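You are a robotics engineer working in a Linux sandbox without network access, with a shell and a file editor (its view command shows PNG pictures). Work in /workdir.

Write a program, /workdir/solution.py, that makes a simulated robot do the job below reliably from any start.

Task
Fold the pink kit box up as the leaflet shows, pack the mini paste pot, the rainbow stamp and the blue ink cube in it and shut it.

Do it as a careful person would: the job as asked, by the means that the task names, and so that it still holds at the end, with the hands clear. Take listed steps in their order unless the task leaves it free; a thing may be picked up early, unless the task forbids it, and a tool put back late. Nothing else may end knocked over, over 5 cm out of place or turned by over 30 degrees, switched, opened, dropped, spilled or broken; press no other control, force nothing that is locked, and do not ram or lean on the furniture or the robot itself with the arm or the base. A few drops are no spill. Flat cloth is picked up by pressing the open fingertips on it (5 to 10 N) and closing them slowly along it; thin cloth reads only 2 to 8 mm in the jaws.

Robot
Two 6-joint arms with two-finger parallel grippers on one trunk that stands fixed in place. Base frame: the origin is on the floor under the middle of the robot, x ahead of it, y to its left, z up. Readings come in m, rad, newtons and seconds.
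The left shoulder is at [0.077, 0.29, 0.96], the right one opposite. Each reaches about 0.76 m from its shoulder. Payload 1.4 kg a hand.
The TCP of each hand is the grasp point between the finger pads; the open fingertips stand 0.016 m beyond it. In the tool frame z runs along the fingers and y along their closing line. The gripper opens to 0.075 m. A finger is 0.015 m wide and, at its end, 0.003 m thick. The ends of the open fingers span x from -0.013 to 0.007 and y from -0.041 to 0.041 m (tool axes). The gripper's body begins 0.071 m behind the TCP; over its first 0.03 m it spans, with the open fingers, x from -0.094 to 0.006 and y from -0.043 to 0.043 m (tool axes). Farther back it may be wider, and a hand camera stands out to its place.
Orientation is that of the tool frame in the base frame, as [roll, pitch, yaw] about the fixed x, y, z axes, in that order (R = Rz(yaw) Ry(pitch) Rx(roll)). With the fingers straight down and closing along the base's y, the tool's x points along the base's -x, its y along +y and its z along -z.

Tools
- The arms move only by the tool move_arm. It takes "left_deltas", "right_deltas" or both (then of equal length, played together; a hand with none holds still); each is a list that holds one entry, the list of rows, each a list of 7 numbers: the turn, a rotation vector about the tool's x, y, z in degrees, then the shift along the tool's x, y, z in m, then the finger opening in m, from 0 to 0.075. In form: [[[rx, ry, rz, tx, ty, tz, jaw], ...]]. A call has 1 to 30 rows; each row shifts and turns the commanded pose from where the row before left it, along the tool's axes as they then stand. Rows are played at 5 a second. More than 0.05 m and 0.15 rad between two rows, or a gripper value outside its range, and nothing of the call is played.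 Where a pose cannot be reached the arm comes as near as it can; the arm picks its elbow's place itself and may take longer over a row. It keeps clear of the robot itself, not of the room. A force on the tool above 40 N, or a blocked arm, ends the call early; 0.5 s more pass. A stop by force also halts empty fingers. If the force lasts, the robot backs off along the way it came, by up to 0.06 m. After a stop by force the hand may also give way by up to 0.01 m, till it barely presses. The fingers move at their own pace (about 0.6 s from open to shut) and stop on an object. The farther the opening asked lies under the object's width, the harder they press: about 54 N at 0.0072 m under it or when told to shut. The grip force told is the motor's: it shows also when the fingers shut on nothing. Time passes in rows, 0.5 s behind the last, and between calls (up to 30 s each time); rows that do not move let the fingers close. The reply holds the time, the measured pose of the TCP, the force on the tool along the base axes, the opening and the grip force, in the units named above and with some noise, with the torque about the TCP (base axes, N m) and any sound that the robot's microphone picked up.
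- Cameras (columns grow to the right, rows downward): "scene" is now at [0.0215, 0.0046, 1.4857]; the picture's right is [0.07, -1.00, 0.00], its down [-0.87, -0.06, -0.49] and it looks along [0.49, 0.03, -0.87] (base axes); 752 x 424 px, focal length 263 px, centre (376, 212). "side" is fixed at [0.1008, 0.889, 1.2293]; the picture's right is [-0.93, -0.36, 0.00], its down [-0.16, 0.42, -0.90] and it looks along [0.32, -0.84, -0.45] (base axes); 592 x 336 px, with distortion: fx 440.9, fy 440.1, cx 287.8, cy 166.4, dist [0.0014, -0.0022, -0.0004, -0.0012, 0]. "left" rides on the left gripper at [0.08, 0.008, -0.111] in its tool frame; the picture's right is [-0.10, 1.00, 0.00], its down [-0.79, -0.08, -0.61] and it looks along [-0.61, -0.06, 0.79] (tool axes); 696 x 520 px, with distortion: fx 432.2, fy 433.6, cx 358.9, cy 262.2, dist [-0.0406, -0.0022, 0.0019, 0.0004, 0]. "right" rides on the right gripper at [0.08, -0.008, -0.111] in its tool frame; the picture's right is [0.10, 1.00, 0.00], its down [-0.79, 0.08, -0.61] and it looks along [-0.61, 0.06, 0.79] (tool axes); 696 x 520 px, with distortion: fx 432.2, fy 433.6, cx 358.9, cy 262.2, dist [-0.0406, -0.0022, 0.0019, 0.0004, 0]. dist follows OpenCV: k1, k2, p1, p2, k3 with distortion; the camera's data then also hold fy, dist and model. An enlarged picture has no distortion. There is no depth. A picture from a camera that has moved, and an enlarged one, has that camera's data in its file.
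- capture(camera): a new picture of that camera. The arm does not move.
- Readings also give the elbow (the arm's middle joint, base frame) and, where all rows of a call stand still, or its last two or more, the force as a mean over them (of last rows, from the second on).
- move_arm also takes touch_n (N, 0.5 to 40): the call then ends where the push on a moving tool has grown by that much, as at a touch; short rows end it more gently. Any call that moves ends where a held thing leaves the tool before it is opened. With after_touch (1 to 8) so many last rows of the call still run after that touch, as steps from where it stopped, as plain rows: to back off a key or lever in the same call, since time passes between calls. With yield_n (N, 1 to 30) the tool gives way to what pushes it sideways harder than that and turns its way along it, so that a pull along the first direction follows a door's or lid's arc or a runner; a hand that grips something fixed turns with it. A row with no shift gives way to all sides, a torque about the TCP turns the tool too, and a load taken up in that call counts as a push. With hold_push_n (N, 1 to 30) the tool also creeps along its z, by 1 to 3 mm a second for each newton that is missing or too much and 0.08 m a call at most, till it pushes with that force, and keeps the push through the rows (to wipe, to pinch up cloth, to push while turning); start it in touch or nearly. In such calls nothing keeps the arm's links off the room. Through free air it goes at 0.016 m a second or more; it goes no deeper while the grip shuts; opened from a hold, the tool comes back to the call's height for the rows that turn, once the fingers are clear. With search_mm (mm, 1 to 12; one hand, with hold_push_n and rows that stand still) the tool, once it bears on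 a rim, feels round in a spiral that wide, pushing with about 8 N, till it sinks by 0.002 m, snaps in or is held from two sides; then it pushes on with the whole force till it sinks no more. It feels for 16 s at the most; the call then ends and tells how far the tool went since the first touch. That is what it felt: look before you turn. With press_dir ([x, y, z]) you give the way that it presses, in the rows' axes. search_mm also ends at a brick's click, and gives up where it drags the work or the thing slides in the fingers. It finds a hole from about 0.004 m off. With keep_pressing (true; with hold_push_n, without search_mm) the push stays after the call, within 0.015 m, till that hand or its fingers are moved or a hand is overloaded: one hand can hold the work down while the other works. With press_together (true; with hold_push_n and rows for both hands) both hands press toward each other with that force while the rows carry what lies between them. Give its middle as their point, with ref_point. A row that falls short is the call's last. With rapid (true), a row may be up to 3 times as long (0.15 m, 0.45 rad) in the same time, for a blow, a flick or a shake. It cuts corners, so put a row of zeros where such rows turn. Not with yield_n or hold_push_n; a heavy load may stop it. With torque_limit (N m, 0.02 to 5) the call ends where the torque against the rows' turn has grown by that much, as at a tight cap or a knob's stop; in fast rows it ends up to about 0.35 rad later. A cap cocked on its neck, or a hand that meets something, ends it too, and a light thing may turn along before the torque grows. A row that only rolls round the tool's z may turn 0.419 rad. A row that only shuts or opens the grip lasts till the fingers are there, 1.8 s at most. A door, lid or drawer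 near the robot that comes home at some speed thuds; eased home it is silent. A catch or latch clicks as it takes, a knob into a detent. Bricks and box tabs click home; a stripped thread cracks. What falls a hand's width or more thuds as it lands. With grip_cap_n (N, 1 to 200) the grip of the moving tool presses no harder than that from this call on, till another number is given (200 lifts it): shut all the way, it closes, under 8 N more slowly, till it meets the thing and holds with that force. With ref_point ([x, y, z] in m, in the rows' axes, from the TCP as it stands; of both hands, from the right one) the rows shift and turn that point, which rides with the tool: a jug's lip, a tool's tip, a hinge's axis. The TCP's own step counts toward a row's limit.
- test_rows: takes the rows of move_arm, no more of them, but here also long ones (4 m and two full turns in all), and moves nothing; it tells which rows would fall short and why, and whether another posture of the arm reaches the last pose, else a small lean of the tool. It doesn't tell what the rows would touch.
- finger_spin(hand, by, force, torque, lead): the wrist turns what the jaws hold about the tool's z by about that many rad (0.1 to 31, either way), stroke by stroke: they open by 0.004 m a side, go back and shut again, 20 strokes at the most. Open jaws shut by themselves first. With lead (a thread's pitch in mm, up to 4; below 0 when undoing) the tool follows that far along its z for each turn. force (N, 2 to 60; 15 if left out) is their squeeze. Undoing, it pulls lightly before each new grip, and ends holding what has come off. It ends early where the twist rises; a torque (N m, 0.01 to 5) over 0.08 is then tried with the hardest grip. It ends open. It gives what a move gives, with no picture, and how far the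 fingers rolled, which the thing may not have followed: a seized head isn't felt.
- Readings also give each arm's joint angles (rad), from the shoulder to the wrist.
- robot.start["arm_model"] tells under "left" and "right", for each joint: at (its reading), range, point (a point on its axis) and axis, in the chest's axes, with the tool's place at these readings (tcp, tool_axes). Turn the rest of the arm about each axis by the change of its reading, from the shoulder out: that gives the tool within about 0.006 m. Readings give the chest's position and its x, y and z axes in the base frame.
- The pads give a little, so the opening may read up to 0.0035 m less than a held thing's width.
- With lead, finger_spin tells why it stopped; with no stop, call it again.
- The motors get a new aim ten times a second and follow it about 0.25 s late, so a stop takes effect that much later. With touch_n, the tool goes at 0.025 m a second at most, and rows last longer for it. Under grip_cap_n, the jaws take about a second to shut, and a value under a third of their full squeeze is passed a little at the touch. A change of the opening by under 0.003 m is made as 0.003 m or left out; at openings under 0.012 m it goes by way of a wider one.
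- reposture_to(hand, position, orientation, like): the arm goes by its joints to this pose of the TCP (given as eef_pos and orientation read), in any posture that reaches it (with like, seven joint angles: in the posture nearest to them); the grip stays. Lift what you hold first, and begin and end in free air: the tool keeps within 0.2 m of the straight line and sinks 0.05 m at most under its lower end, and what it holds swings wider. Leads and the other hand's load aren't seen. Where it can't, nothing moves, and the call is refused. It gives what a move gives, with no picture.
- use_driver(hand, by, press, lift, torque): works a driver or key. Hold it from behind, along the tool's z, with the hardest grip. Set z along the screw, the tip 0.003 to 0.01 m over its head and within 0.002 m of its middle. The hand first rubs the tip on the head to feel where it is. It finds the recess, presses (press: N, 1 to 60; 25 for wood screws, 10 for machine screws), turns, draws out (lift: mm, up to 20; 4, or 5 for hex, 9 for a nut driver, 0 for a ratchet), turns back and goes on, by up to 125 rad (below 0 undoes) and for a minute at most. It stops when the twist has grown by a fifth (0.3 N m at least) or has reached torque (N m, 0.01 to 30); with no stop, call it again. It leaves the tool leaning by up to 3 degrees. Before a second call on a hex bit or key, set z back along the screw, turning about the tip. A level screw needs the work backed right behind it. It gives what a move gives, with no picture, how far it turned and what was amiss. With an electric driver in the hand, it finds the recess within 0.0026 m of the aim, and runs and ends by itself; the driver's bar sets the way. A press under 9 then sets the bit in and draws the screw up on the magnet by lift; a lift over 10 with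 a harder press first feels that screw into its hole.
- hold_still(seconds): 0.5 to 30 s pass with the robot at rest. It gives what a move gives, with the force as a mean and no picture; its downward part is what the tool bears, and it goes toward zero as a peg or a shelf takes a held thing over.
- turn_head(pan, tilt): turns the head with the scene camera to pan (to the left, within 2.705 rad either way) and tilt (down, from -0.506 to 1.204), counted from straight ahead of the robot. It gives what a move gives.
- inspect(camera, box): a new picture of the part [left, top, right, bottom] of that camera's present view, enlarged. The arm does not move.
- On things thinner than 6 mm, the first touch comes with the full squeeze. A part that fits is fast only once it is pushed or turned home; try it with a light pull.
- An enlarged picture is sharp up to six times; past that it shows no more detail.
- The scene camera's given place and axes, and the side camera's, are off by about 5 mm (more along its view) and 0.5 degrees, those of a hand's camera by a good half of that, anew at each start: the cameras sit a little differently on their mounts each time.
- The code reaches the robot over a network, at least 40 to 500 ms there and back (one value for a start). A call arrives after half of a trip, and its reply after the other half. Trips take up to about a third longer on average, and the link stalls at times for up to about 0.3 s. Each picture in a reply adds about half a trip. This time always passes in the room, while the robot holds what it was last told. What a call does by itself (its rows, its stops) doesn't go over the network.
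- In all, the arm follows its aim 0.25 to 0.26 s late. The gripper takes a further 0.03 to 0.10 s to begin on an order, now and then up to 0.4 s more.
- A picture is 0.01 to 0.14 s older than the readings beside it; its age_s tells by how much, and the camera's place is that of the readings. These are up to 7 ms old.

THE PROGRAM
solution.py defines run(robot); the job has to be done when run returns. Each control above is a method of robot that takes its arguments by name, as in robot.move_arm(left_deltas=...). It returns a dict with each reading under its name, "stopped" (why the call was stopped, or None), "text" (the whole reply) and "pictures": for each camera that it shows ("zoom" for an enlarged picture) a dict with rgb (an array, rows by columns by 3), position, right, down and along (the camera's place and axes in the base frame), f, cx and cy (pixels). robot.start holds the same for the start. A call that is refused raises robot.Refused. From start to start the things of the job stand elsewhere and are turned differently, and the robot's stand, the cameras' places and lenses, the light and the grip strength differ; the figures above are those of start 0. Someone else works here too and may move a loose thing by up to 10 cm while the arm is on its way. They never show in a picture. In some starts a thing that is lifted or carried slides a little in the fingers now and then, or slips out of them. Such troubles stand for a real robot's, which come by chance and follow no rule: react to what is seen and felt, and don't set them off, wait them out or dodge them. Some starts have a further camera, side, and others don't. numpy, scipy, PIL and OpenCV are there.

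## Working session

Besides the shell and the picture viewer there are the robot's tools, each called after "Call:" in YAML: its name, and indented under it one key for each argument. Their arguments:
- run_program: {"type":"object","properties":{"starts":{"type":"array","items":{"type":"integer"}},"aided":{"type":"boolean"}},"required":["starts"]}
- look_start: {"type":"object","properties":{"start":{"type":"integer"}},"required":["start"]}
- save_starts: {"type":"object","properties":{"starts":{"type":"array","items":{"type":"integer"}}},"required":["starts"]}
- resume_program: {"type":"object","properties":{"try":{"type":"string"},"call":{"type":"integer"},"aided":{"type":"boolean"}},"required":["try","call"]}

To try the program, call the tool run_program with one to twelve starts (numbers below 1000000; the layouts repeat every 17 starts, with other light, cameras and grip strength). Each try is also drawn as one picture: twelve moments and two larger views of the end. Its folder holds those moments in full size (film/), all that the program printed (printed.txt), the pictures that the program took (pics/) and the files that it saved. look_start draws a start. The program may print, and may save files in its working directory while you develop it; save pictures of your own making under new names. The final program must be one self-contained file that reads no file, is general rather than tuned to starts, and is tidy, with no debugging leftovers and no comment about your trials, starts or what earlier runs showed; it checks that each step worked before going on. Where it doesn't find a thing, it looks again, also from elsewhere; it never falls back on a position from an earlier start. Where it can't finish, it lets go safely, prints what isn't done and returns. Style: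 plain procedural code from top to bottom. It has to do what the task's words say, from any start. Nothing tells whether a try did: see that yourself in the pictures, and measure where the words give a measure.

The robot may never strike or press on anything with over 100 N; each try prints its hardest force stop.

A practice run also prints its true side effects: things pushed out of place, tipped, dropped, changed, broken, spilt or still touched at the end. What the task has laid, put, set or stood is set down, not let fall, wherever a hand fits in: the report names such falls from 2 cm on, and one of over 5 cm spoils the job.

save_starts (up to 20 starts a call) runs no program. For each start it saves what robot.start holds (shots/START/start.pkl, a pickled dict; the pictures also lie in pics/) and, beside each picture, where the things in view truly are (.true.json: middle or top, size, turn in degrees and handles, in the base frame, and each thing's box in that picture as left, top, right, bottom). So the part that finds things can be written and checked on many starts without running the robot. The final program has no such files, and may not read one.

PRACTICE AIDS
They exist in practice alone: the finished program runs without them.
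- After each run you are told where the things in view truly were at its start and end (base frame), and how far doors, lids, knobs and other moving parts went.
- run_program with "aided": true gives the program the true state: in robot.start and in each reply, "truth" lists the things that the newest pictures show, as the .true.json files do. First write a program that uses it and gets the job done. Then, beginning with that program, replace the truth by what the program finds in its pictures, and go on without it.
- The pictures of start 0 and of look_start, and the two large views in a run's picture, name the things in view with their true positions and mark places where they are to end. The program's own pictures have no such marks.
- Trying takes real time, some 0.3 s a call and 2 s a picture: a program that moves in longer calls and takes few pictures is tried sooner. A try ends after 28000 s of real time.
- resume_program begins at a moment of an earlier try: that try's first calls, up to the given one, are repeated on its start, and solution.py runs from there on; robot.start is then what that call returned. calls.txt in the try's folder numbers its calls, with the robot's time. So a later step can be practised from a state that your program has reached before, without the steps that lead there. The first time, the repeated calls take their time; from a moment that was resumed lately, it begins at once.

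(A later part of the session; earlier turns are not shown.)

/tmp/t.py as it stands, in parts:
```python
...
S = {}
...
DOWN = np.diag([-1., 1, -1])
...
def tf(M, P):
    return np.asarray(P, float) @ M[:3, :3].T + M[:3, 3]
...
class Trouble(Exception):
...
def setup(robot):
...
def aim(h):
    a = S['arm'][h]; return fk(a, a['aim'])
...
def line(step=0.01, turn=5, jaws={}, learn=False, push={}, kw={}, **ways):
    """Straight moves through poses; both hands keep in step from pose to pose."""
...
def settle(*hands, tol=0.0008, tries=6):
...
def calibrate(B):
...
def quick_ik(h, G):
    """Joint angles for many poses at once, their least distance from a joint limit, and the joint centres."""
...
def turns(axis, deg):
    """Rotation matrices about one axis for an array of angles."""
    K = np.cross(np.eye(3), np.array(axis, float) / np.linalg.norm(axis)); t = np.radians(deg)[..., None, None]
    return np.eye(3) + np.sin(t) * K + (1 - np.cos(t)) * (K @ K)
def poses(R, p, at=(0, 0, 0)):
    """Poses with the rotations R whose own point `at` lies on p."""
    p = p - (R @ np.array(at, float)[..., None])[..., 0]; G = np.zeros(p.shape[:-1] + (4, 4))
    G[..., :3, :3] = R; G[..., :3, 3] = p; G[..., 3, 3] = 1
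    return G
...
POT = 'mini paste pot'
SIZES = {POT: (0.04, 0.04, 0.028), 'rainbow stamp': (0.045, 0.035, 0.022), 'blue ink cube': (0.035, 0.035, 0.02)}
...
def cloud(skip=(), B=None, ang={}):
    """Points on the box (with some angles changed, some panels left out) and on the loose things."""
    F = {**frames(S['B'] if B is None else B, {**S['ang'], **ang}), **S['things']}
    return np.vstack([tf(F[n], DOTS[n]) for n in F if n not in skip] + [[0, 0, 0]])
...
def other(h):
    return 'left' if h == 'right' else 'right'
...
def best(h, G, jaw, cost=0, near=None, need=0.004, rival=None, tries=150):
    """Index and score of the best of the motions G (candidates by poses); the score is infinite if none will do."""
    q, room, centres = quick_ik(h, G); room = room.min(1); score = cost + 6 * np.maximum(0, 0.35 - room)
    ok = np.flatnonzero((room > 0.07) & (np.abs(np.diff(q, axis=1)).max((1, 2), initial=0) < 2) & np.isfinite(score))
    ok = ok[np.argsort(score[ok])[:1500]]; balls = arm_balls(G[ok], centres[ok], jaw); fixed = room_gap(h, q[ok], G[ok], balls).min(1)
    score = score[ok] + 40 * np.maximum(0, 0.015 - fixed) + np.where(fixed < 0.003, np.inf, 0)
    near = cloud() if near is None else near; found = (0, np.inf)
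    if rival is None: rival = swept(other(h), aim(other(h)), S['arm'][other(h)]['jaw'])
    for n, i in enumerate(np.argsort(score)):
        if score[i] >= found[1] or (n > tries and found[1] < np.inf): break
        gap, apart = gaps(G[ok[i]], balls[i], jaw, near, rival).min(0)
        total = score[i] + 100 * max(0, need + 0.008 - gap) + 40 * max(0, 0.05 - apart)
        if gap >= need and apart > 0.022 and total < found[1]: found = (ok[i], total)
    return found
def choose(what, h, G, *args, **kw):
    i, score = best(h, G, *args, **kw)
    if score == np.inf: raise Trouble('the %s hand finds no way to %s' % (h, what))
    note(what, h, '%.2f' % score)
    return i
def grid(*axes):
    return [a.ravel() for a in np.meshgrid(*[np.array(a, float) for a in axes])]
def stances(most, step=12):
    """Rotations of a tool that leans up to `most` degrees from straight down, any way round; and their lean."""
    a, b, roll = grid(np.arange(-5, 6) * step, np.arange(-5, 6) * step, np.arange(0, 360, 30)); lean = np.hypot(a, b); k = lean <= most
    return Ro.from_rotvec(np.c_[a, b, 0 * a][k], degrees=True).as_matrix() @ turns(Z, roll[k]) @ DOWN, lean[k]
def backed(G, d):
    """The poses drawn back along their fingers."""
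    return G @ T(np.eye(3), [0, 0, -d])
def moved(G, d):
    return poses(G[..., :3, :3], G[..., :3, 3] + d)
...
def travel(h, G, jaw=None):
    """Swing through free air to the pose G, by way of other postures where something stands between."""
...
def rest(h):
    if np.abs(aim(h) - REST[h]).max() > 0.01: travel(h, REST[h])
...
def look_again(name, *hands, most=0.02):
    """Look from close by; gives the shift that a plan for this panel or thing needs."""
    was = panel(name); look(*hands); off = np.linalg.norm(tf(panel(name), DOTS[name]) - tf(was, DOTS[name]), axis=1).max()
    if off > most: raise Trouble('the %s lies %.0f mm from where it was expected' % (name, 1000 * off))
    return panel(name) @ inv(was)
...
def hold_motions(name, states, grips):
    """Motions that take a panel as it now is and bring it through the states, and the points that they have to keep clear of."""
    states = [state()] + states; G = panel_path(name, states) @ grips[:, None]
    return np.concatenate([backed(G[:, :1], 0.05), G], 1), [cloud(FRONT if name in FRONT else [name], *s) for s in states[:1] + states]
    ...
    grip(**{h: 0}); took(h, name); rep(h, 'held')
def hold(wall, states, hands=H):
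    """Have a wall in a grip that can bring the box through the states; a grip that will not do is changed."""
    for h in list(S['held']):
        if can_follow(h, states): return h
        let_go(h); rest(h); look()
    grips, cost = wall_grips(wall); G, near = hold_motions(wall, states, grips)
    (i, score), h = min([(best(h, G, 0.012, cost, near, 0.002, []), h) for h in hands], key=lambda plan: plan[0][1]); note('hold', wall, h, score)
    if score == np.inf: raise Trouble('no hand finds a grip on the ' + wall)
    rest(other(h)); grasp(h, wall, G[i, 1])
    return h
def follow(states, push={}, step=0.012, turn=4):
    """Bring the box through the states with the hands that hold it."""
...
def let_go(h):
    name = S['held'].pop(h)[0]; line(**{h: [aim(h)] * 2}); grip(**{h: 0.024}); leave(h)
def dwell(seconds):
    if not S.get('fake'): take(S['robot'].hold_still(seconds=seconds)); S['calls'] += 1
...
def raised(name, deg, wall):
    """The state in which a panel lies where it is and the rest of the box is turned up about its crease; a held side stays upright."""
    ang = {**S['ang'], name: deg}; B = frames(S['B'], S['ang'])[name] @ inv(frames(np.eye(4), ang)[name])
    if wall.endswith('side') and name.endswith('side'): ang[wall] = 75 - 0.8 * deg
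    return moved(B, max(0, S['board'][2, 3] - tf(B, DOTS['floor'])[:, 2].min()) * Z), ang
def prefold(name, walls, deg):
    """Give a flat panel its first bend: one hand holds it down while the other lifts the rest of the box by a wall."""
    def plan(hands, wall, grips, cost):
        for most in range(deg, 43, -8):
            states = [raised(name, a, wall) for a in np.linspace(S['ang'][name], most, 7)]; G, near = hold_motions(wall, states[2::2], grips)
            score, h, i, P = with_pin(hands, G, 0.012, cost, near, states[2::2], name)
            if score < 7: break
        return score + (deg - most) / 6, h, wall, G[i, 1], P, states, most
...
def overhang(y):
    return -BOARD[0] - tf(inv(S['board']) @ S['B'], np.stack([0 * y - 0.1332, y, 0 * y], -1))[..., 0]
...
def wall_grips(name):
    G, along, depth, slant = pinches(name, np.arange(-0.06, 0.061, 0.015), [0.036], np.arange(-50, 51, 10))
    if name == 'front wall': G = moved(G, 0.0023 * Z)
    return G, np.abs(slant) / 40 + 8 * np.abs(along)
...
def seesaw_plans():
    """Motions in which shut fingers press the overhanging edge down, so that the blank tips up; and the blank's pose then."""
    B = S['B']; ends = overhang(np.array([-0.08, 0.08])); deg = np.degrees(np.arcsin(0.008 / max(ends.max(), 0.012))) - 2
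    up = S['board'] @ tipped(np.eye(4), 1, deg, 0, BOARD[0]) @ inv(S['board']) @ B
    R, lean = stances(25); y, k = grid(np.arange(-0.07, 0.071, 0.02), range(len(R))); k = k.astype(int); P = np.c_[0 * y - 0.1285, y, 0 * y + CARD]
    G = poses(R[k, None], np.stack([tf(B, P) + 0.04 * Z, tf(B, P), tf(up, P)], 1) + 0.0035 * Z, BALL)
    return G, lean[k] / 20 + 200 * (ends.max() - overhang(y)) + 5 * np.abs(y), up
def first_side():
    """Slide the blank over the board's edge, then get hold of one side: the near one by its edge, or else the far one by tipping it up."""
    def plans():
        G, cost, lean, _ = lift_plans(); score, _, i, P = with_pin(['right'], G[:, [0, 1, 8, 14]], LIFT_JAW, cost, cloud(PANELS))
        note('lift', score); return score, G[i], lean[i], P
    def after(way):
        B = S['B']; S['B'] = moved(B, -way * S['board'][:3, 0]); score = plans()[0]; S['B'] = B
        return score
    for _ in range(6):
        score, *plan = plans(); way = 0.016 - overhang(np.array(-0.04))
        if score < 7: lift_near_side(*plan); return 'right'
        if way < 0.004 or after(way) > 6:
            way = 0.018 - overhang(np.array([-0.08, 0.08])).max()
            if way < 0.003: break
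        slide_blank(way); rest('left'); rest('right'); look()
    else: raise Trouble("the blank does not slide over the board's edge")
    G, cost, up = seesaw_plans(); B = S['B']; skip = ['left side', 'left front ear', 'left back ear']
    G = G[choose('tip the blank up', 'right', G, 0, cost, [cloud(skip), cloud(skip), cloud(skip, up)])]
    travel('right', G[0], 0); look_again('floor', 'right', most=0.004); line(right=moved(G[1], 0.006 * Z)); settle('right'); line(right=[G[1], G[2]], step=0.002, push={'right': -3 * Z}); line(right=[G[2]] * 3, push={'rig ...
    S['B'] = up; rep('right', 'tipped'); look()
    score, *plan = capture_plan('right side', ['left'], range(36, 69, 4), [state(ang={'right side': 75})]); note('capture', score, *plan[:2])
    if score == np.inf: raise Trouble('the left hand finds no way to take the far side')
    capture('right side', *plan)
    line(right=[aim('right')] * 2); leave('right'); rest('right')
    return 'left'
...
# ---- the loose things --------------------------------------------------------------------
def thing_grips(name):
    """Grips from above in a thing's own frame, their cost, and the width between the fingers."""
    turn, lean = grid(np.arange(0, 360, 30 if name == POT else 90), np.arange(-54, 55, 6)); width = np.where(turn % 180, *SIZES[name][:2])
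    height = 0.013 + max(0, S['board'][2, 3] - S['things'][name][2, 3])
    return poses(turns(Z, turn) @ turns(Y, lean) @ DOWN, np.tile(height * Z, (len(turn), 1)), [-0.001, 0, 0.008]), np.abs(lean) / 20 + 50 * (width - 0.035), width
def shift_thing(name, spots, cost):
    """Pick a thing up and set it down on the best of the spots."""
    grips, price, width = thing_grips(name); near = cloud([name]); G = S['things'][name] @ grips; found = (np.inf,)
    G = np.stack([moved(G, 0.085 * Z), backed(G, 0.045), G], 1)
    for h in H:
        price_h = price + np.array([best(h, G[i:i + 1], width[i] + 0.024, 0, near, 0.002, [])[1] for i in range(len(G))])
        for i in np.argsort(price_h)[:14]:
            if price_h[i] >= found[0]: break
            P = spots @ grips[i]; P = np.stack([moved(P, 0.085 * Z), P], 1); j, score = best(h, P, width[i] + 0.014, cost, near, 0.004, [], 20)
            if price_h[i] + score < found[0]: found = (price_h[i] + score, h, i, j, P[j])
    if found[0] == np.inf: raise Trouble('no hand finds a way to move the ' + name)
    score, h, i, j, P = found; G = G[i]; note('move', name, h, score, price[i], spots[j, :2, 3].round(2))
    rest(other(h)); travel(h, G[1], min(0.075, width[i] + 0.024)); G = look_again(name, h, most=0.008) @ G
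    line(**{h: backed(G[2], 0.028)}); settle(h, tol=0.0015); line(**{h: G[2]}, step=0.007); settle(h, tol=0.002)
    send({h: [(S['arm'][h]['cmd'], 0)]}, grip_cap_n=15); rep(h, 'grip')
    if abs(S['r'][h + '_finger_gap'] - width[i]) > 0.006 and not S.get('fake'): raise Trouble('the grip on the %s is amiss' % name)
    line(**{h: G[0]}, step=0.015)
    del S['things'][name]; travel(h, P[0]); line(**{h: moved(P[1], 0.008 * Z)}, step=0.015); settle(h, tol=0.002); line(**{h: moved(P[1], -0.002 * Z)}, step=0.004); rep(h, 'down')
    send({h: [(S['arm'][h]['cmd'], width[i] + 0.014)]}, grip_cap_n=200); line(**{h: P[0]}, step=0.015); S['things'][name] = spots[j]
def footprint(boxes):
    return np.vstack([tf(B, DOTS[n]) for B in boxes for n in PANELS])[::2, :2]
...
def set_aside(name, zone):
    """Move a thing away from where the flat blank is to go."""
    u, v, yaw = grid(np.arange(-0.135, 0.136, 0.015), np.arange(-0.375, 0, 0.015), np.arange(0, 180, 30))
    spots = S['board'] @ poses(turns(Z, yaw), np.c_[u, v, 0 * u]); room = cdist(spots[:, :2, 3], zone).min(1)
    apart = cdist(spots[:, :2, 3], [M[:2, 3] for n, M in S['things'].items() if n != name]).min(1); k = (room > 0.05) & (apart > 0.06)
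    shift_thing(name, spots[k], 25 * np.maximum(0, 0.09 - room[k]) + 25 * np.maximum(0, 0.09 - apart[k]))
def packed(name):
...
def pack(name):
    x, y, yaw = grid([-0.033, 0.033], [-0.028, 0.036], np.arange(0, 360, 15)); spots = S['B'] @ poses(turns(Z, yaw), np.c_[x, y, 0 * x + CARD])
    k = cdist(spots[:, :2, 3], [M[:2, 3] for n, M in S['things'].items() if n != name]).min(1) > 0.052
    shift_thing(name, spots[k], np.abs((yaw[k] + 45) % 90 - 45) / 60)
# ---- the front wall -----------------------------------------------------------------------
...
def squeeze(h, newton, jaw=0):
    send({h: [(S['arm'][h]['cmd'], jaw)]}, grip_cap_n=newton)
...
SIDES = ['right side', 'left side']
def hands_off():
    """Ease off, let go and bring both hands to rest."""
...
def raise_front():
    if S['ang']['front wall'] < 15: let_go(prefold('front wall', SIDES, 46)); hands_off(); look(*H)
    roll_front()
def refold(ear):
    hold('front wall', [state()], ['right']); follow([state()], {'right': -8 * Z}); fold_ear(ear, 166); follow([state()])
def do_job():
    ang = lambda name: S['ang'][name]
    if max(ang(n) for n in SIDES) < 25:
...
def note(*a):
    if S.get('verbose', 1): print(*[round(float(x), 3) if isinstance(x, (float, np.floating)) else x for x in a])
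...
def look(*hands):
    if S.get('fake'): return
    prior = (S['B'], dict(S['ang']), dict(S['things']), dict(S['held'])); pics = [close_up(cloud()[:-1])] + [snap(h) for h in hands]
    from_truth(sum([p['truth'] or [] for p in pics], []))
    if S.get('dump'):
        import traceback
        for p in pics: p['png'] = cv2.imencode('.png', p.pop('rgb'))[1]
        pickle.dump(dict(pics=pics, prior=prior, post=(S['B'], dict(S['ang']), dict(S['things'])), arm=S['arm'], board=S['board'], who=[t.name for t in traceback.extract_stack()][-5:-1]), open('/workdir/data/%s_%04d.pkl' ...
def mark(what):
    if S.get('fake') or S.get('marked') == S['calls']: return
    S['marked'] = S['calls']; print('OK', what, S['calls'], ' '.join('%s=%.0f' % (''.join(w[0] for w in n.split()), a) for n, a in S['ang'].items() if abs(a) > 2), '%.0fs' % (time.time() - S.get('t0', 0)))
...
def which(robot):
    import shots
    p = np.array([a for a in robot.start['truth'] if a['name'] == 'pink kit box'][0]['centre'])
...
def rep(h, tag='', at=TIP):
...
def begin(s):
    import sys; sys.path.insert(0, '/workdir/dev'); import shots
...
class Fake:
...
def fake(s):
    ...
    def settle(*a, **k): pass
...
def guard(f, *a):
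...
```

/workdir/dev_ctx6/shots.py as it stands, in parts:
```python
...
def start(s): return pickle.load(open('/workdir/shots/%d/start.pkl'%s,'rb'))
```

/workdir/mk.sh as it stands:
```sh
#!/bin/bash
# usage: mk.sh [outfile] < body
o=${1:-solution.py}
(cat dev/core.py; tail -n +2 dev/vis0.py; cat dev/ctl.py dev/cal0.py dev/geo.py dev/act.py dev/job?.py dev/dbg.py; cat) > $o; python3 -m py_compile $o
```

```bash
cd /workdir; export OMP_NUM_THREADS=1; python3 - <<'E'
j=open('dev/job5.py').read()
j=j.replace("""    if S['ang']['front wall'] < 15: let_go(prefold('front wall', SIDES, 46)); hands_off(); look(*H)
""","""    if S['ang']['front wall'] < 15:
        states = [raised('front wall', a, 'front wall') for a in np.linspace(S['ang']['front wall'], 48, 7)]
        h = hold('left side', states[3::3], H, -0.03); states = [raised('front wall', a, 'front wall') for a in np.linspace(S['ang']['front wall'], 48, 7)]
        follow(states, {h: -4 * Z}); rep(h, 'raised'); dwell(2); follow([(B, {**ang, 'front wall': max(24, ang['front wall'])}) for B, ang in states[-2::-1]]); rep(h, 'down')
        hands_off(); look(*H)
""")
open('dev/job5.py','w').write(j)
a=open('dev/act.py').read()
a=a.replace("def hold(wall, states, hands=H):","def hold(wall, states, hands=H, y=None):").replace("""    grips, cost = wall_grips(wall); G, near = hold_motions(wall, states, grips)
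    (i, score)""","""    grips, cost = wall_grips(wall); G, near = hold_motions(wall, states, grips)
    if y is not None: cost = cost + 25 * np.abs(grips[:, 1, 3] - y)
    (i, score)""")
open('dev/act.py','w').write(a)
j=open('dev/job2.py').read()
j=j.replace('''def shift_thing(name, spots, cost):
    """Pick a thing up and set it down on the best of the spots."""
''','''def shift_plan(name, spots, cost):
    """The best way to pick a thing up and set it on one of the spots: score, hand, poses for both ends, its width and its new place."""
''')
j=j.replace("found = (price_h[i] + score, h, i, j, P[j])","found = (price_h[i] + score, h, G[i], P[j], width[i], spots[j])")
old=j[j.index("    if found[0] == np.inf: raise Trouble('no hand finds a way to move"):j.index("def footprint(")]
new='''    return found
def shift_thing(name, score, h=None, G=None, P=None, width=0, spot=None):
    if score == np.inf: raise Trouble('no hand finds a way to move the ' + name)
    note('move', name, h, score, np.degrees(np.arccos(-G[2, 2, 2])), spot[:2, 3].round(2))
    rest(other(h)); travel(h, G[1], min(0.075, width + 0.024)); G = look_again(name, h, most=0.008) @ G
    line(**{h: backed(G[2], 0.028)}); settle(h, tol=0.0015); line(**{h: G[2]}, step=0.007); settle(h, tol=0.002); squeeze(h, 15); rep(h, 'grip')
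    if abs(S['r'][h + '_finger_gap'] - width) > 0.006 and not S.get('fake'): raise Trouble('the grip on the %s is amiss' % name)
    line(**{h: G[0]}, step=0.015); S['things'][name] = moved(spot, -Z); travel(h, P[0]); S['things'][name] = spot
    line(**{h: moved(P[1], 0.008 * Z)}, step=0.015); settle(h, tol=0.002); line(**{h: moved(P[1], -0.002 * Z)}, step=0.004); rep(h, 'down')
    squeeze(h, 200, width + 0.014); line(**{h: P[0]}, step=0.015)
'''
j=j.replace(old,new)
j=j.replace("""    shift_thing(name, spots[k], 25 * np.maximum(0, 0.09 - room[k]) + 25 * np.maximum(0, 0.09 - apart[k]))""","""    reach = np.maximum(0, np.linalg.norm(spots[k, :2, 3] - S['arm']['right']['pt'][0][:2], axis=1) - 0.4)
    shift_thing(name, *shift_plan(name, spots[k], 25 * (np.maximum(0, 0.09 - room[k]) + np.maximum(0, 0.09 - apart[k]) + reach)))""")
j=j.replace("""    shift_thing(name, spots[k], np.abs((yaw[k] + 45) % 90 - 45) / 60)""","""    plan = shift_plan(name, spots[k], np.abs((yaw[k] + 45) % 90 - 45) / 60)
    if plan[0] < 4.5: shift_thing(name, *plan)
    else: set_aside(name, cloud(SIZES)[:-1, :2])""")
open('dev/job2.py','w').write(j)
E
sed -i "s/S\['tries'\]=1/S['tries']=2/" /tmp/all.txt
./mk.sh /tmp/t.py < /tmp/all.txt;  (python3 /tmp/t.py '[0,14,9]' v > /tmp/o1 & python3 /tmp/t.py '[4,8]' v > /tmp/o2; wait; cat /tmp/o1 /tmp/o2) | grep -E "^--|move|TROUBLE|hold|: |^\+*[0-9]" | tr '\n' ';' | sed 's/-- /\n/g; s/== //g'
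```

```text
0 place 0.38 0.05 24.0;move mini paste pot right 3.571 0.0 [ 0.51 -0.16];hold left side right 0.24;hold front wall right 0.0;move mini paste pot right 0.858 0.0 [ 0.35 -0.  ];move rainbow stamp right 0.784 6.0 [0.34 0.06];pack the blue ink cube: no hand finds a way to move the blue ink cube;pack the blue ink cube: no hand finds a way to move the blue ink cube;TROUBLE pack the blue ink cube;12s 2077;
14 place 0.38 0.04 24.0;move mini paste pot right 1.8 0.0 [ 0.48 -0.19];hold left side right 0.24;hold front wall right 0.0;move mini paste pot right 0.796 0.0 [0.34 0.06];move rainbow stamp right 2.063 30.0 [0.42 0.  ];move blue ink cube left 2.698 30.0 [0.41 0.07];hold the tray right 0.00;+14s 2385;
9 place 0.38 0.05 24.0;start the sides: the right hand finds no free way;hold right side left 0.25;hold left side right 0.24;hold front wall right 0.0;move mini paste pot right 2.184 24.0 [0.42 0.  ];move rainbow stamp right 2.845 30.0 [ 0.35 -0.  ];move blue ink cube right 0.784 6.0 [0.34 0.06];hold the tray right 0.00;+12s 2247;
4 place 0.37 0.06 24.0;move rainbow stamp right 2.285 0.0 [ 0.54 -0.26];hold left side right 0.026;hold left side right 0.24;hold front wall right 0.0;move mini paste pot right 1.081 0.0 [ 0.35 -0.  ];move rainbow stamp right 0.844 0.0 [0.34 0.06];pack the blue ink cube: no hand finds a way to move the blue ink cube;pack the blue ink cube: no hand finds a way to move the blue ink cube;TROUBLE pack the blue ink cube;13s 2245;
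8 place 0.38 0.05 24.0;move rainbow stamp right 0.0 0.0 [ 0.45 -0.26];move blue ink cube right 0.509 0.0 [ 0.25 -0.19];hold left side right 0.24;hold front wall right 0.0;move mini paste pot right 0.796 0.0 [0.34 0.06];move rainbow stamp right 0.513 0.0 [ 0.35 -0.  ];move blue ink cube right 0.819 6.0 [0.42 0.  ];hold the tray right 0.00;+13s 2360;
```

```bash
cd /workdir; export OMP_NUM_THREADS=1; ./mk.sh /tmp/t.py <<'E'
def angles(*a): return ''
for s in (9,1,8):
    fake(s); S['verbose']=0; rest('left'); rest('right')
    old=leave
    def leave(h):
        for g in H: print(g,aim(g)[:3,3].round(3),aim(g)[:3,2].round(2),aim(g)[:3,0].round(2),np.degrees(S['arm'][g]['aim']).round())
        old(h); print('left to',aim(h)[:3,3].round(3))
    try: first_side()
    except Trouble as e: print(e)
    leave=old
for s in (0,4,11,12):
    fake(s); rest('left'); rest('right')
    for name in SIZES:
        M=S['things'][name]
        if M[0,3]<.6: continue
        grips,price,width=thing_grips(name); G=M@grips; G=np.stack([moved(G, 0.085 * Z), backed(G, 0.045), G], 1); print(s,name,M[:3,3],np.degrees(np.arctan2(M[1,0],M[0,0])).round())
        for h in H:
            q,room,c=quick_ik(h,G); ok=room.min(1)>.07; print(' ',h,(room>.07).sum(0),ok.sum(),[(round(np.degrees(np.arccos(-G[i,2,2,2]))),round(best(h,G[i:i+1],width[i]+.024,0,cloud([name]),.002,[])[1],1)) for i in np.flatnonzero(ok)][:8])
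E
python3 /tmp/t.py
```

```text
left [0.393 0.095 0.863] [-0.02  0.04 -1.  ] [0.04 1.   0.04] [ 37.  38.  82.  63.  91. -55.]
right [0.202 0.054 0.75 ] [-0.21 -0.   -0.98] [-0.49 -0.87  0.1 ] [63. 54. 82. 50. 79.  3.]
left to [0.195 0.027 0.791]
the right hand finds no free way
left [0.396 0.16  0.86 ] [-0.1  -0.18 -0.98] [-0.01  0.98 -0.18] [ 24.  29.  95.  57.  78. -67.]
right [0.203 0.17  0.75 ] [-0.21  0.21 -0.96] [-0.02 -0.98 -0.21] [ 70.  66.  55.  51.  75. -19.]
left to [0.196 0.133 0.782]
left [0.403 0.127 0.86 ] [-0.09 -0.18 -0.98] [-0.04  0.98 -0.18] [ 27.  33.  88.  58.  78. -61.]
right [0.211 0.112 0.75 ] [-0.21 -0.   -0.98] [ 0. -1.  0.] [ 68.  65.  57.  62.  79. -23.]
left to [0.204 0.083 0.79 ]
0 blue ink cube [0.641 0.037 0.738] -88.0
  left [3 4 3] 3 [(54, inf), (48, np.float64(0.2)), (42, np.float64(1.5))]
  right [1 2 1] 1 [(54, inf)]
4 blue ink cube [ 0.679 -0.023  0.738] 138.0
  left [0 2 0] 0 []
  right [1 2 1] 1 [(54, inf)]
11 blue ink cube [ 0.657 -0.296  0.736] 145.0
  left [0 0 0] 0 []
  right [6 8 7] 6 [(54, inf), (54, inf), (48, np.float64(0.3)), (48, inf), (42, np.float64(0.3)), (36, np.float64(1.1))]
12 mini paste pot [ 0.65  -0.176  0.734] -10.0
  left [0 0 0] 0 []
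  right [13 18 17] 13 [(54, inf), (54, inf), (54, inf), (54, inf), (48, np.float64(0.0)), (48, np.float64(0.2)), (48, inf), (48, inf)]
```

```bash
cd /workdir; export OMP_NUM_THREADS=1; python3 - <<'E'
j=open('dev/job2.py').read()
old=j[j.index('def thing_grips('):j.index('def shift_thing(')]
new='''def thing_grips(name):
    """Grips from above in a thing's own frame, how far askew each may be set on, their cost, and the width between the fingers."""
    turn, lean, askew = grid(np.arange(0, 360, 15 if name == POT else 90), np.r_[-53, -50, np.arange(-48, 49, 6), 50, 53], [0] if name == POT else [-20, -10, 0, 10, 20])
    width = np.where(turn % 180, *SIZES[name][:2]); height = 0.013 + max(0, S['board'][2, 3] - S['things'][name][2, 3]); R = turns(Z, turn) @ turns(Y, lean) @ DOWN
    G = poses(R, height * Z - 0.012 * R[:, :, 2] * [1, 1, 0] * (np.abs(lean)[:, None] > 45), [-0.001, 0, 0.008])
    return G, poses(turns(Z, askew), 0 * G[:, :3, 3]), np.abs(lean) / 20 + np.abs(askew) / 12 + 50 * (width - 0.035), width, width + 0.024 + 0.0004 * np.abs(askew)
def shift_plan(name, spots, cost):
    """The best way to pick a thing up and set it on one of the spots: score, hand, poses for both ends, width and opening, and its new place."""
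    grips, askew, price, width, jaw = thing_grips(name); near = cloud([name]); G = S['things'][name] @ askew @ grips; found = (np.inf,)
    G = np.stack([moved(backed(G, 0.02), 0.07 * Z), backed(G, 0.045), G], 1)
    for h in H:
        ok = np.flatnonzero(quick_ik(h, G)[1].min(1) > 0.07); ok = ok[np.argsort(price[ok])[:80]]
        scores = price[ok] + np.array([best(h, G[i:i + 1], jaw[i], 0, near, 0.002, [])[1] for i in ok])
        for first, i in sorted(zip(scores, ok))[:14]:
            if first >= found[0]: break
            P = spots @ grips[i]; P = np.stack([moved(P, 0.085 * Z), P], 1); j, score = best(h, P, width[i] + 0.014, cost, near, 0.004, [], 20)
            if first + score < found[0]: found = (first + score, h, G[i], P[j], width[i], min(0.075, jaw[i]), spots[j])
    return found
'''
j=j.replace(old,new).replace("width=0, spot=None):","width=0, jaw=0, spot=None):").replace("travel(h, G[1], min(0.075, width + 0.024))","travel(h, G[1], jaw)")
j=j.replace("np.arange(-0.375, 0, 0.015), np.arange(0, 180, 30))","np.arange(-0.375, 0.1, 0.015), np.arange(0, 360, 30))")
j=j.replace("""    reach = np.maximum(0, np.linalg.norm(spots[k, :2, 3] - S['arm']['right']['pt'][0][:2], axis=1) - 0.4)""","""    reach = np.maximum(0, cdist(spots[k, :2, 3], [S['arm'][h]['pt'][0][:2] for h in H]).min(1) - 0.42)""")
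open('dev/job2.py','w').write(j)
j=open('dev/job1.py').read()
j=j.replace("""np.stack([tf(B, P) + 0.04 * Z, tf(B, P), tf(up, P)], 1)""","""np.stack([tf(B, P) + 0.04 * Z, tf(B, P), tf(up, P), tf(B, P) + 0.03 * Z, tf(B, P) + [0.02, -0.15, 0.06]], 1)""")
j=j.replace("200 * (ends.max() - overhang(y)) + 5 * np.abs(y), up","200 * (ends.max() - overhang(y)) + 8 * np.abs(y + 0.03), up")
j=j.replace("[cloud(skip), cloud(skip), cloud(skip, up)])]","[cloud(skip)] * 2 + [cloud(skip, up)] * 3)]")
j=j.replace("line(right=[aim('right')] * 2); leave('right'); rest('right')","line(right=[aim('right')] * 2); line(right=list(G[3:])); rest('right')")
open('dev/job1.py','w').write(j)
E
./mk.sh /tmp/t.py < /tmp/all.txt;  (python3 /tmp/t.py '[0,1,9,11]' v > /tmp/o1 & python3 /tmp/t.py '[4,8,12,16]' v > /tmp/o2; wait; cat /tmp/o1 /tmp/o2) | grep -E "^--|move|TROUBLE|tip|: |^\+*[0-9]" | tr '\n' ';' | sed 's/-- /\n/g; s/== //g'
```

```text
0 place 0.38 0.05 24.0;move mini paste pot right 3.071 0.0 [ 0.51 -0.16];move mini paste pot right 0.852 0.0 [ 0.35 -0.  ];move rainbow stamp right 0.784 6.0 [0.34 0.06];move blue ink cube left 4.041 42.0 [0.41 0.07];+14s 2385;
1 place 0.38 0.07 24.0;tip the blank up right 1.08;move mini paste pot right 0.796 0.0 [0.34 0.06];move rainbow stamp right 0.513 0.0 [ 0.35 -0.  ];move blue ink cube right 1.832 6.0 [0.42 0.  ];+11s 2257;
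9 place 0.38 0.05 24.0;tip the blank up right 1.25;move mini paste pot right 2.184 24.0 [0.42 0.  ];move rainbow stamp right 2.845 30.0 [ 0.35 -0.  ];move blue ink cube right 0.784 6.0 [0.34 0.06];+11s 2295;
11 place 0.41 0.05 24.0;move mini paste pot right 0.796 0.0 [0.34 0.06];move rainbow stamp right 0.513 0.0 [ 0.35 -0.  ];move blue ink cube right 2.74 36.0 [0.41 0.07];+10s 2246;
4 place 0.37 0.06 24.0;move rainbow stamp right 1.785 0.0 [ 0.54 -0.26];move mini paste pot right 1.186 0.0 [ 0.35 -0.  ];move rainbow stamp right 0.946 0.0 [0.34 0.06];move blue ink cube right 4.312 50.0 [0.42 0.  ];+12s 2526;
8 place 0.38 0.05 24.0;move rainbow stamp right 0.0 0.0 [ 0.42 -0.27];move blue ink cube right 0.509 0.0 [ 0.25 -0.19];tip the blank up right 0.86;move mini paste pot right 0.796 0.0 [0.34 0.06];move rainbow stamp right 0.513 0.0 [ 0.35 -0.  ];move blue ink cube right 0.819 6.0 [0.42 0.  ];+15s 2429;
12 place 0.41 0.05 24.0;move mini paste pot right 2.459 36.0 [0.41 0.07];move rainbow stamp right 1.777 24.0 [ 0.35 -0.  ];move blue ink cube right 0.784 6.0 [0.34 0.06];+10s 2224;
16 place 0.38 0.03 24.0;move mini paste pot right 0.5 0.0 [ 0.48 -0.23];move mini paste pot right 0.796 0.0 [0.34 0.06];move rainbow stamp left 2.804 30.0 [ 0.35 -0.  ];move blue ink cube right 2.736 42.0 [0.41 0.07];+12s 2424;
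```

```bash
cd /workdir; cat > /tmp/fresh.txt <<'E'
def run(robot):
    setup(robot); s = which(robot); sys.stdout = open('/workdir/data/log_%d.txt' % s, 'w', buffering=1); begin(s); S.update(calls=0, dump='d%d' % s, t0=time.time(), scene=dict(robot.start['pictures']['scene']), tries=2)
    try:
        calibrate(S['B']); rest('left'); rest('right'); look(*H); mark('calibrated'); guard(do_job)
    except Exception:
        import traceback; traceback.print_exc(file=sys.stdout)
E
./mk.sh < /tmp/fresh.txt; cp /tmp/fresh.txt /tmp/all.txt dev/
```

```text
(no output)
```

Call:
run_program:
  starts: [5,6,1,10]
  aided: true

```text
start 5: the program ran to its end; ended at 1140 s after 655 calls; force stops 0; side effects: none; picture: runs/052_start5/film.png
truly, at the start (base frame, m): pink kit box middle [0.432, 0.108, 0.739], turned 0.0 degrees; mini paste pot middle [0.266, -0.178, 0.749], turned -130.0 degrees; pink kit box inside top [0.432, 0.11, 0.74], turned 0.0 degrees; rainbow stamp middle [0.534, -0.234, 0.749], turned 17.0 degrees; blue ink cube middle [0.327, -0.089, 0.748], turned 0.0 degrees; pink kit box left side middle [0.325, 0.108, 0.739], turned to -0.0 degrees (shut 90.0, open 0.0); pink kit box left back ear middle [0.324, 0.218, 0.739], turned to 0.0 degrees (shut 90.0, open 0.0); pink kit box left front ear middle [0.325, -0.004, 0.739], turned to -0.0 degrees (shut 90.0, open 0.0); black project board middle [0.437, 0.12, 0.734], turned -90.0 degrees; pink kit box back wall middle [0.431, 0.219, 0.739], turned to -0.0 degrees (shut 90.0, open 0.0); pink kit box front wall middle [0.432, -0.002, 0.739], turned to -0.0 degrees (shut 90.0, open 0.0); pink kit box inner wall middle [0.432, -0.059, 0.739], turned to -0.0 degrees (shut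 90.0, open 0.0); pink kit box left lid wing middle [0.332, 0.329, 0.739], turned to 0.0 degrees (shut 90.0, open 0.0); pink kit box wall top middle [0.432, -0.031, 0.739], turned to -0.0 degrees (shut 90.0, open 0.0); pink kit box right side middle [0.539, 0.109, 0.739], turned to -0.0 degrees (shut 90.0, open 0.0); pink kit box lid middle [0.431, 0.326, 0.739], turned to 0.0 degrees (shut 90.0, open 0.0)
truly, at the end (base frame, m): pink kit box middle [0.387, -0.006, 0.739], turned 5.0 degrees; mini paste pot middle [0.351, 0.027, 0.754], turned 94.0 degrees; pink kit box inside top [0.387, -0.005, 0.74], turned 5.0 degrees; rainbow stamp middle [0.357, -0.038, 0.751], turned 95.0 degrees; blue ink cube middle [0.422, -0.03, 0.75], turned 95.0 degrees; pink kit box inner wall middle [0.398, -0.118, 0.797], turned to 88.9 degrees (shut 90.0, open 0.0); pink kit box wall top middle [0.399, -0.131, 0.774], turned to -3.8 degrees (shut 90.0, open 0.0); pink kit box left front ear middle [0.341, -0.096, 0.767], turned to 82.2 degrees (shut 90.0, open 0.0); pink kit box lid flap middle [0.375, 0.139, 0.948], turned to 60.7 degrees (shut 90.0, open 0.0); pink kit box front wall middle [0.397, -0.11, 0.756], turned to 40.6 degrees (shut 90.0, open 0.0); pink kit box lid middle [0.375, 0.135, 0.854], turned to 31.7 degrees (shut 90.0, open 0.0); pink kit box left lid wing middle [0.3, 0.109, 0.863], turned to 92.8 degrees (shut 90.0, open 0.0); pink kit box right front ear middle [0.449, -0.086, 0.767], turned to 83.2 degrees (shut 90.0, open 0.0); pink kit box left side middle [0.305, -0.013, 0.765], turned to 85.6 degrees (shut 90.0, open 0.0); red ribbon reel middle [0.55, -0.37, 0.739], turned -90.0 degrees; pink kit box right lid wing middle [0.453, 0.123, 0.863], turned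 to 92.6 degrees (shut 90.0, open 0.0)
truly, parts that move: pink kit box left side turns from 90 (shut) to 0 (open) degrees: -0 at the start, -0 to 143.5 on the way, 85.6 at the end; pink kit box left back ear turns from 90 (shut) to 0 (open) degrees: 0 at the start, -6.4 to 172 on the way, 97.6 at the end; pink kit box left front ear turns from 90 (shut) to 0 (open) degrees: -0 at the start, -6.4 to 153.7 on the way, 82.2 at the end; pink kit box back wall turns from 90 (shut) to 0 (open) degrees: -0 at the start, -11 to 90.6 on the way, 44.3 at the end; pink kit box front wall turns from 90 (shut) to 0 (open) degrees: -0 at the start, -1.1 to 90.7 on the way, 40.6 at the end; pink kit box inner wall turns from 90 (shut) to 0 (open) degrees: -0 at the start, -0 to 163.4 on the way, 88.9 at the end; pink kit box left lid wing turns from 90 (shut) to 0 (open) degrees: 0 at the start, -1.2 to 160.8 on the way, 92.8 at the end; pink kit box wall top turns from 90 (shut) to 0 (open) degrees: -0 at the start, -63.2 to 98.1 on the way, -3.8 at the end

start 6: the program ran to its end; ended at 627 s after 330 calls; force stops 0; side effects: none; picture: runs/052_start6/film.png
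truly, at the start (base frame, m): pink kit box middle [0.473, 0.143, 0.739], turned 0.0 degrees; mini paste pot middle [0.476, -0.183, 0.752], turned -13.0 degrees; pink kit box inside top [0.474, 0.145, 0.74], turned 0.0 degrees; rainbow stamp middle [0.497, -0.093, 0.749], turned 71.0 degrees; blue ink cube middle [0.606, -0.189, 0.748], turned 113.0 degrees; pink kit box left side middle [0.366, 0.144, 0.739], turned to -0.0 degrees (shut 90.0, open 0.0); pink kit box left front ear middle [0.366, 0.033, 0.739], turned to -0.0 degrees (shut 90.0, open 0.0); pink kit box left back ear middle [0.368, 0.254, 0.739], turned to 0.0 degrees (shut 90.0, open 0.0); black project board middle [0.479, 0.155, 0.734], turned -90.0 degrees; pink kit box front wall middle [0.473, 0.033, 0.739], turned to -0.0 degrees (shut 90.0, open 0.0); pink kit box back wall middle [0.474, 0.254, 0.739], turned to -0.0 degrees (shut 90.0, open 0.0); pink kit box wall top middle [0.472, 0.004, 0.739], turned to -0.0 degrees (shut 90.0, open 0.0); pink kit box inner wall middle [0.472, -0.024, 0.739], turned to -0.0 degrees (shut 90.0, open 0.0); pink kit box left lid wing middle [0.377, 0.366, 0.739], turned to 0.0 degrees (shut 90.0, open 0.0); pink kit box right side middle [0.581, 0.143, 0.739], turned to -0.0 degrees (shut 90.0, open 0.0); pink kit box lid middle [0.475, 0.361, 0.739], turned to 0.0 degrees (shut 90.0, open 0.0)
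truly, at the end (base frame, m): pink kit box middle [0.443, 0.07, 0.739], turned 21.0 degrees; mini paste pot middle [0.476, -0.185, 0.752], turned -12.0 degrees; pink kit box inside top [0.442, 0.071, 0.74], turned 21.0 degrees; rainbow stamp middle [0.342, -0.219, 0.749], turned 0.0 degrees; blue ink cube middle [0.606, -0.189, 0.748], turned 113.0 degrees; pink kit box lid flap middle [0.328, 0.369, 0.739], turned to 0.0 degrees (shut 90.0, open 0.0); pink kit box lid middle [0.365, 0.273, 0.74], turned to -1.5 degrees (shut 90.0, open 0.0); pink kit box left lid wing middle [0.272, 0.241, 0.74], turned to -0.0 degrees (shut 90.0, open 0.0); pink kit box right lid wing middle [0.454, 0.311, 0.745], turned to 14.3 degrees (shut 90.0, open 0.0); pink kit box left front ear middle [0.414, -0.034, 0.774], turned to 81.4 degrees (shut 90.0, open 0.0); pink kit box left back ear middle [0.351, 0.127, 0.773], turned to 82.7 degrees (shut 90.0, open 0.0); pink kit box back wall middle [0.403, 0.173, 0.74], turned to 1.2 degrees (shut 90.0, open 0.0); pink kit box inner wall middle [0.502, -0.084, 0.757], turned to 0.9 degrees (shut 90.0, open 0.0); red ribbon reel middle [0.6, -0.37, 0.739], turned -90.0 degrees; pink kit box right back ear middle [0.491, 0.181, 0.776], turned to 80.8 degrees (shut 90.0, open 0.0); pink kit box wall top middle [0.492, -0.059, 0.749], turned to 3.6 degrees (shut 90.0, open 0.0)
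truly, parts that move: pink kit box left side turns from 90 (shut) to 0 (open) degrees: -0 at the start, -0 to 142.7 on the way, 47.5 at the end; pink kit box left front ear turns from 90 (shut) to 0 (open) degrees: -0 at the start, -6.1 to 156.8 on the way, 81.4 at the end; pink kit box left back ear turns from 90 (shut) to 0 (open) degrees: 0 at the start, -6.3 to 150.9 on the way, 82.7 at the end; pink kit box front wall turns from 90 (shut) to 0 (open) degrees: -0 at the start, -0 to 29.2 on the way, 10.8 at the end; pink kit box back wall turns from 90 (shut) to 0 (open) degrees: -0 at the start, -0.1 to 15.3 on the way, 1.2 at the end; pink kit box wall top turns from 90 (shut) to 0 (open) degrees: -0 at the start, -0.1 to 4.9 on the way, 3.6 at the end; pink kit box inner wall turns from 90 (shut) to 0 (open) degrees: -0 at the start, -0 to 2.1 on the way, 0.9 at the end; pink kit box left lid wing turns from 90 (shut) to 0 (open) degrees: 0 at the start, 0 to 0 on the way, -0 at the end

start 1: the program ran to its end; ended at 204 s after 123 calls; force stops 0; side effects: kit box left side is still touched; picture: runs/052_start1/film.png
truly, at the start (base frame, m): pink kit box middle [0.367, 0.16, 0.739], turned -1.0 degrees; mini paste pot middle [0.436, -0.162, 0.752], turned 92.0 degrees; pink kit box inside top [0.367, 0.161, 0.74], turned -1.0 degrees; rainbow stamp middle [0.365, -0.167, 0.749], turned -100.0 degrees; blue ink cube middle [0.226, -0.164, 0.748], turned -133.0 degrees; pink kit box front wall middle [0.366, 0.049, 0.739], turned to -0.0 degrees (shut 90.0, open 0.0); pink kit box left front ear middle [0.259, 0.049, 0.739], turned to -0.0 degrees (shut 90.0, open 0.0); pink kit box left side middle [0.26, 0.161, 0.739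], turned to -0.0 degrees (shut 90.0, open 0.0); pink kit box wall top middle [0.366, 0.021, 0.739], turned to -0.0 degrees (shut 90.0, open 0.0); black project board middle [0.373, 0.171, 0.734], turned -91.0 degrees; pink kit box inner wall middle [0.366, -0.007, 0.739], turned to -0.0 degrees (shut 90.0, open 0.0); pink kit box right front ear middle [0.473, 0.047, 0.739], turned to -0.0 degrees (shut 90.0, open 0.0); pink kit box right side middle [0.475, 0.158, 0.739], turned to -0.0 degrees (shut 90.0, open 0.0); pink kit box back wall middle [0.369, 0.27, 0.739], turned to -0.0 degrees (shut 90.0, open 0.0); pink kit box left back ear middle [0.262, 0.271, 0.739], turned to 0.0 degrees (shut 90.0, open 0.0); pink kit box right back ear middle [0.475, 0.268, 0.739], turned to 0.0 degrees (shut 90.0, open 0.0)
truly, at the end (base frame, m): pink kit box middle [0.366, 0.051, 0.739], turned 24.0 degrees; mini paste pot middle [0.436, -0.162, 0.752], turned 92.0 degrees; pink kit box inside top [0.365, 0.052, 0.74], turned 24.0 degrees; rainbow stamp middle [0.361, -0.174, 0.749], turned -102.0 degrees; blue ink cube middle [0.226, -0.164, 0.748], turned -133.0 degrees; pink kit box left side middle [0.268, 0.008, 0.739], turned to -0.0 degrees (shut 90.0, open 0.0); pink kit box left front ear middle [0.313, -0.094, 0.74], turned to 1.1 degrees (shut 90.0, open 0.0); pink kit box right side middle [0.446, 0.086, 0.764], turned to 75.1 degrees (shut 90.0, open 0.0); pink kit box right back ear middle [0.402, 0.187, 0.764], turned to -0.1 degrees (shut 90.0, open 0.0); pink kit box left back ear middle [0.224, 0.109, 0.739], turned to 0.1 degrees (shut 90.0, open 0.0); black project board middle [0.373, 0.171, 0.734], turned -91.0 degrees; pink kit box front wall middle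 [0.41, -0.051, 0.739], turned to 0.5 degrees (shut 90.0, open 0.0); pink kit box wall top middle [0.421, -0.077, 0.739], turned to 0.1 degrees (shut 90.0, open 0.0); pink kit box back wall middle [0.322, 0.152, 0.739], turned to -0.0 degrees (shut 90.0, open 0.0); pink kit box inner wall middle [0.433, -0.102, 0.74], turned to 0.1 degrees (shut 90.0, open 0.0); pink kit box right front ear middle [0.491, -0.016, 0.764], turned to -0.1 degrees (shut 90.0, open 0.0)
truly, parts that move: pink kit box front wall turns from 90 (shut) to 0 (open) degrees: -0 at the start, -0.1 to 0.5 on the way, 0.5 at the end; pink kit box left front ear turns from 90 (shut) to 0 (open) degrees: -0 at the start, -0 to 1.4 on the way, 1.1 at the end; pink kit box left side turns from 90 (shut) to 0 (open) degrees: -0 at the start, -3.8 to 2.3 on the way, -0 at the end; pink kit box wall top turns from 90 (shut) to 0 (open) degrees: -0 at the start, -0 to 0.1 on the way, 0.1 at the end; pink kit box inner wall turns from 90 (shut) to 0 (open) degrees: -0 at the start, -0 to 0.1 on the way, 0.1 at the end; pink kit box right front ear turns from 90 (shut) to 0 (open) degrees: -0 at the start, -0.1 to -0 on the way, -0.1 at the end; pink kit box right side turns from 90 (shut) to 0 (open) degrees: -0 at the start, -0 to 132.5 on the way, 75.1 at the end; pink kit box back wall turns from 90 (shut) to 0 (open) degrees: -0 at the start, -2.3 to -0 on the way, -0 at the end

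start 10: the program ran to its end; ended at 231 s after 151 calls; force stops 0; side effects: none; picture: runs/052_start10/film.png
truly, at the start (base frame, m): pink kit box middle [0.334, 0.187, 0.739], turned 41.0 degrees; mini paste pot middle [0.543, 0.072, 0.752], turned 113.0 degrees; pink kit box inside top [0.333, 0.188, 0.74], turned 41.0 degrees; rainbow stamp middle [0.428, -0.126, 0.748], turned -180.0 degrees; blue ink cube middle [0.587, -0.085, 0.748], turned 172.0 degrees; pink kit box back wall middle [0.261, 0.271, 0.739], turned to -0.0 degrees (shut 90.0, open 0.0); pink kit box right side middle [0.415, 0.257, 0.739], turned to -0.0 degrees (shut 90.0, open 0.0); pink kit box right back ear middle [0.343, 0.34, 0.739], turned to 0.0 degrees (shut 90.0, open 0.0); black project board middle [0.388, 0.151, 0.734], turned -45.0 degrees; pink kit box left side middle [0.253, 0.117, 0.739], turned to -0.0 degrees (shut 90.0, open 0.0); pink kit box left back ear middle [0.181, 0.201, 0.739], turned to 0.0 degrees (shut 90.0, open 0.0); pink kit box front wall middle [0.406, 0.104, 0.739], turned to -0.0 degrees (shut 90.0, open 0.0); pink kit box lid middle [0.192, 0.352, 0.739], turned to 0.0 degrees (shut 90.0, open 0.0); pink kit box right front ear middle [0.487, 0.173, 0.739], turned to -0.0 degrees (shut 90.0, open 0.0); pink kit box wall top middle [0.425, 0.082, 0.739], turned to 0.0 degrees (shut 90.0, open 0.0); pink kit box right lid wing middle [0.263, 0.419, 0.739], turned to 0.0 degrees (shut 90.0, open 0.0)
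truly, at the end (base frame, m): pink kit box middle [0.312, 0.171, 0.739], turned 41.0 degrees; mini paste pot middle [0.535, -0.192, 0.752], turned 133.0 degrees; pink kit box inside top [0.311, 0.172, 0.74], turned 41.0 degrees; rainbow stamp middle [0.557, 0.13, 0.749], turned -137.0 degrees; blue ink cube middle [0.587, -0.085, 0.748], turned 172.0 degrees; pink kit box right lid wing middle [0.24, 0.403, 0.739], turned to 0.0 degrees (shut 90.0, open 0.0); pink kit box lid middle [0.169, 0.335, 0.739], turned to -0.0 degrees (shut 90.0, open 0.0); pink kit box right back ear middle [0.32, 0.324, 0.739], turned to 0.0 degrees (shut 90.0, open 0.0); pink kit box lid flap middle [0.101, 0.412, 0.739], turned to -0.0 degrees (shut 90.0, open 0.0); pink kit box back wall middle [0.239, 0.255, 0.739], turned to 0.0 degrees (shut 90.0, open 0.0); shut purple tin middle [0.085, 0.622, 0.74], turned -33.0 degrees; pink kit box left lid wing middle [0.092, 0.273, 0.739], turned to 0.0 degrees (shut 90.0, open 0.0); shut green tin middle [0.164, 0.694, 0.74], turned -40.0 degrees; pink kit box right side middle [0.393, 0.242, 0.739], turned to 0.1 degrees (shut 90.0, open 0.0); pink kit box left back ear middle [0.159, 0.184, 0.739], turned to 0.0 degrees (shut 90.0, open 0.0); shut orange tin middle [0.082, 0.707, 0.74], turned -65.0 degrees
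truly, parts that move: pink kit box back wall turns from 90 (shut) to 0 (open) degrees: -0 at the start, -0 to 0.1 on the way, 0 at the end; pink kit box right side turns from 90 (shut) to 0 (open) degrees: -0 at the start, -0 to 0.1 on the way, 0.1 at the end; pink kit box right back ear turns from 90 (shut) to 0 (open) degrees: 0 at the start, 0 to 0 on the way, 0 at the end; pink kit box left side turns from 90 (shut) to 0 (open) degrees: -0 at the start, -0 to -0 on the way, 0 at the end; pink kit box left back ear turns from 90 (shut) to 0 (open) degrees: 0 at the start, 0 to 0 on the way, 0 at the end; pink kit box front wall turns from 90 (shut) to 0 (open) degrees: -0 at the start, -0 to -0 on the way, 0 at the end; pink kit box lid turns from 90 (shut) to 0 (open) degrees: 0 at the start, 0 to 0 on the way, -0 at the end; pink kit box right front ear turns from 90 (shut) to 0 (open) degrees: -0 at the start, -0 to -0 on the way, 0 at the end
```

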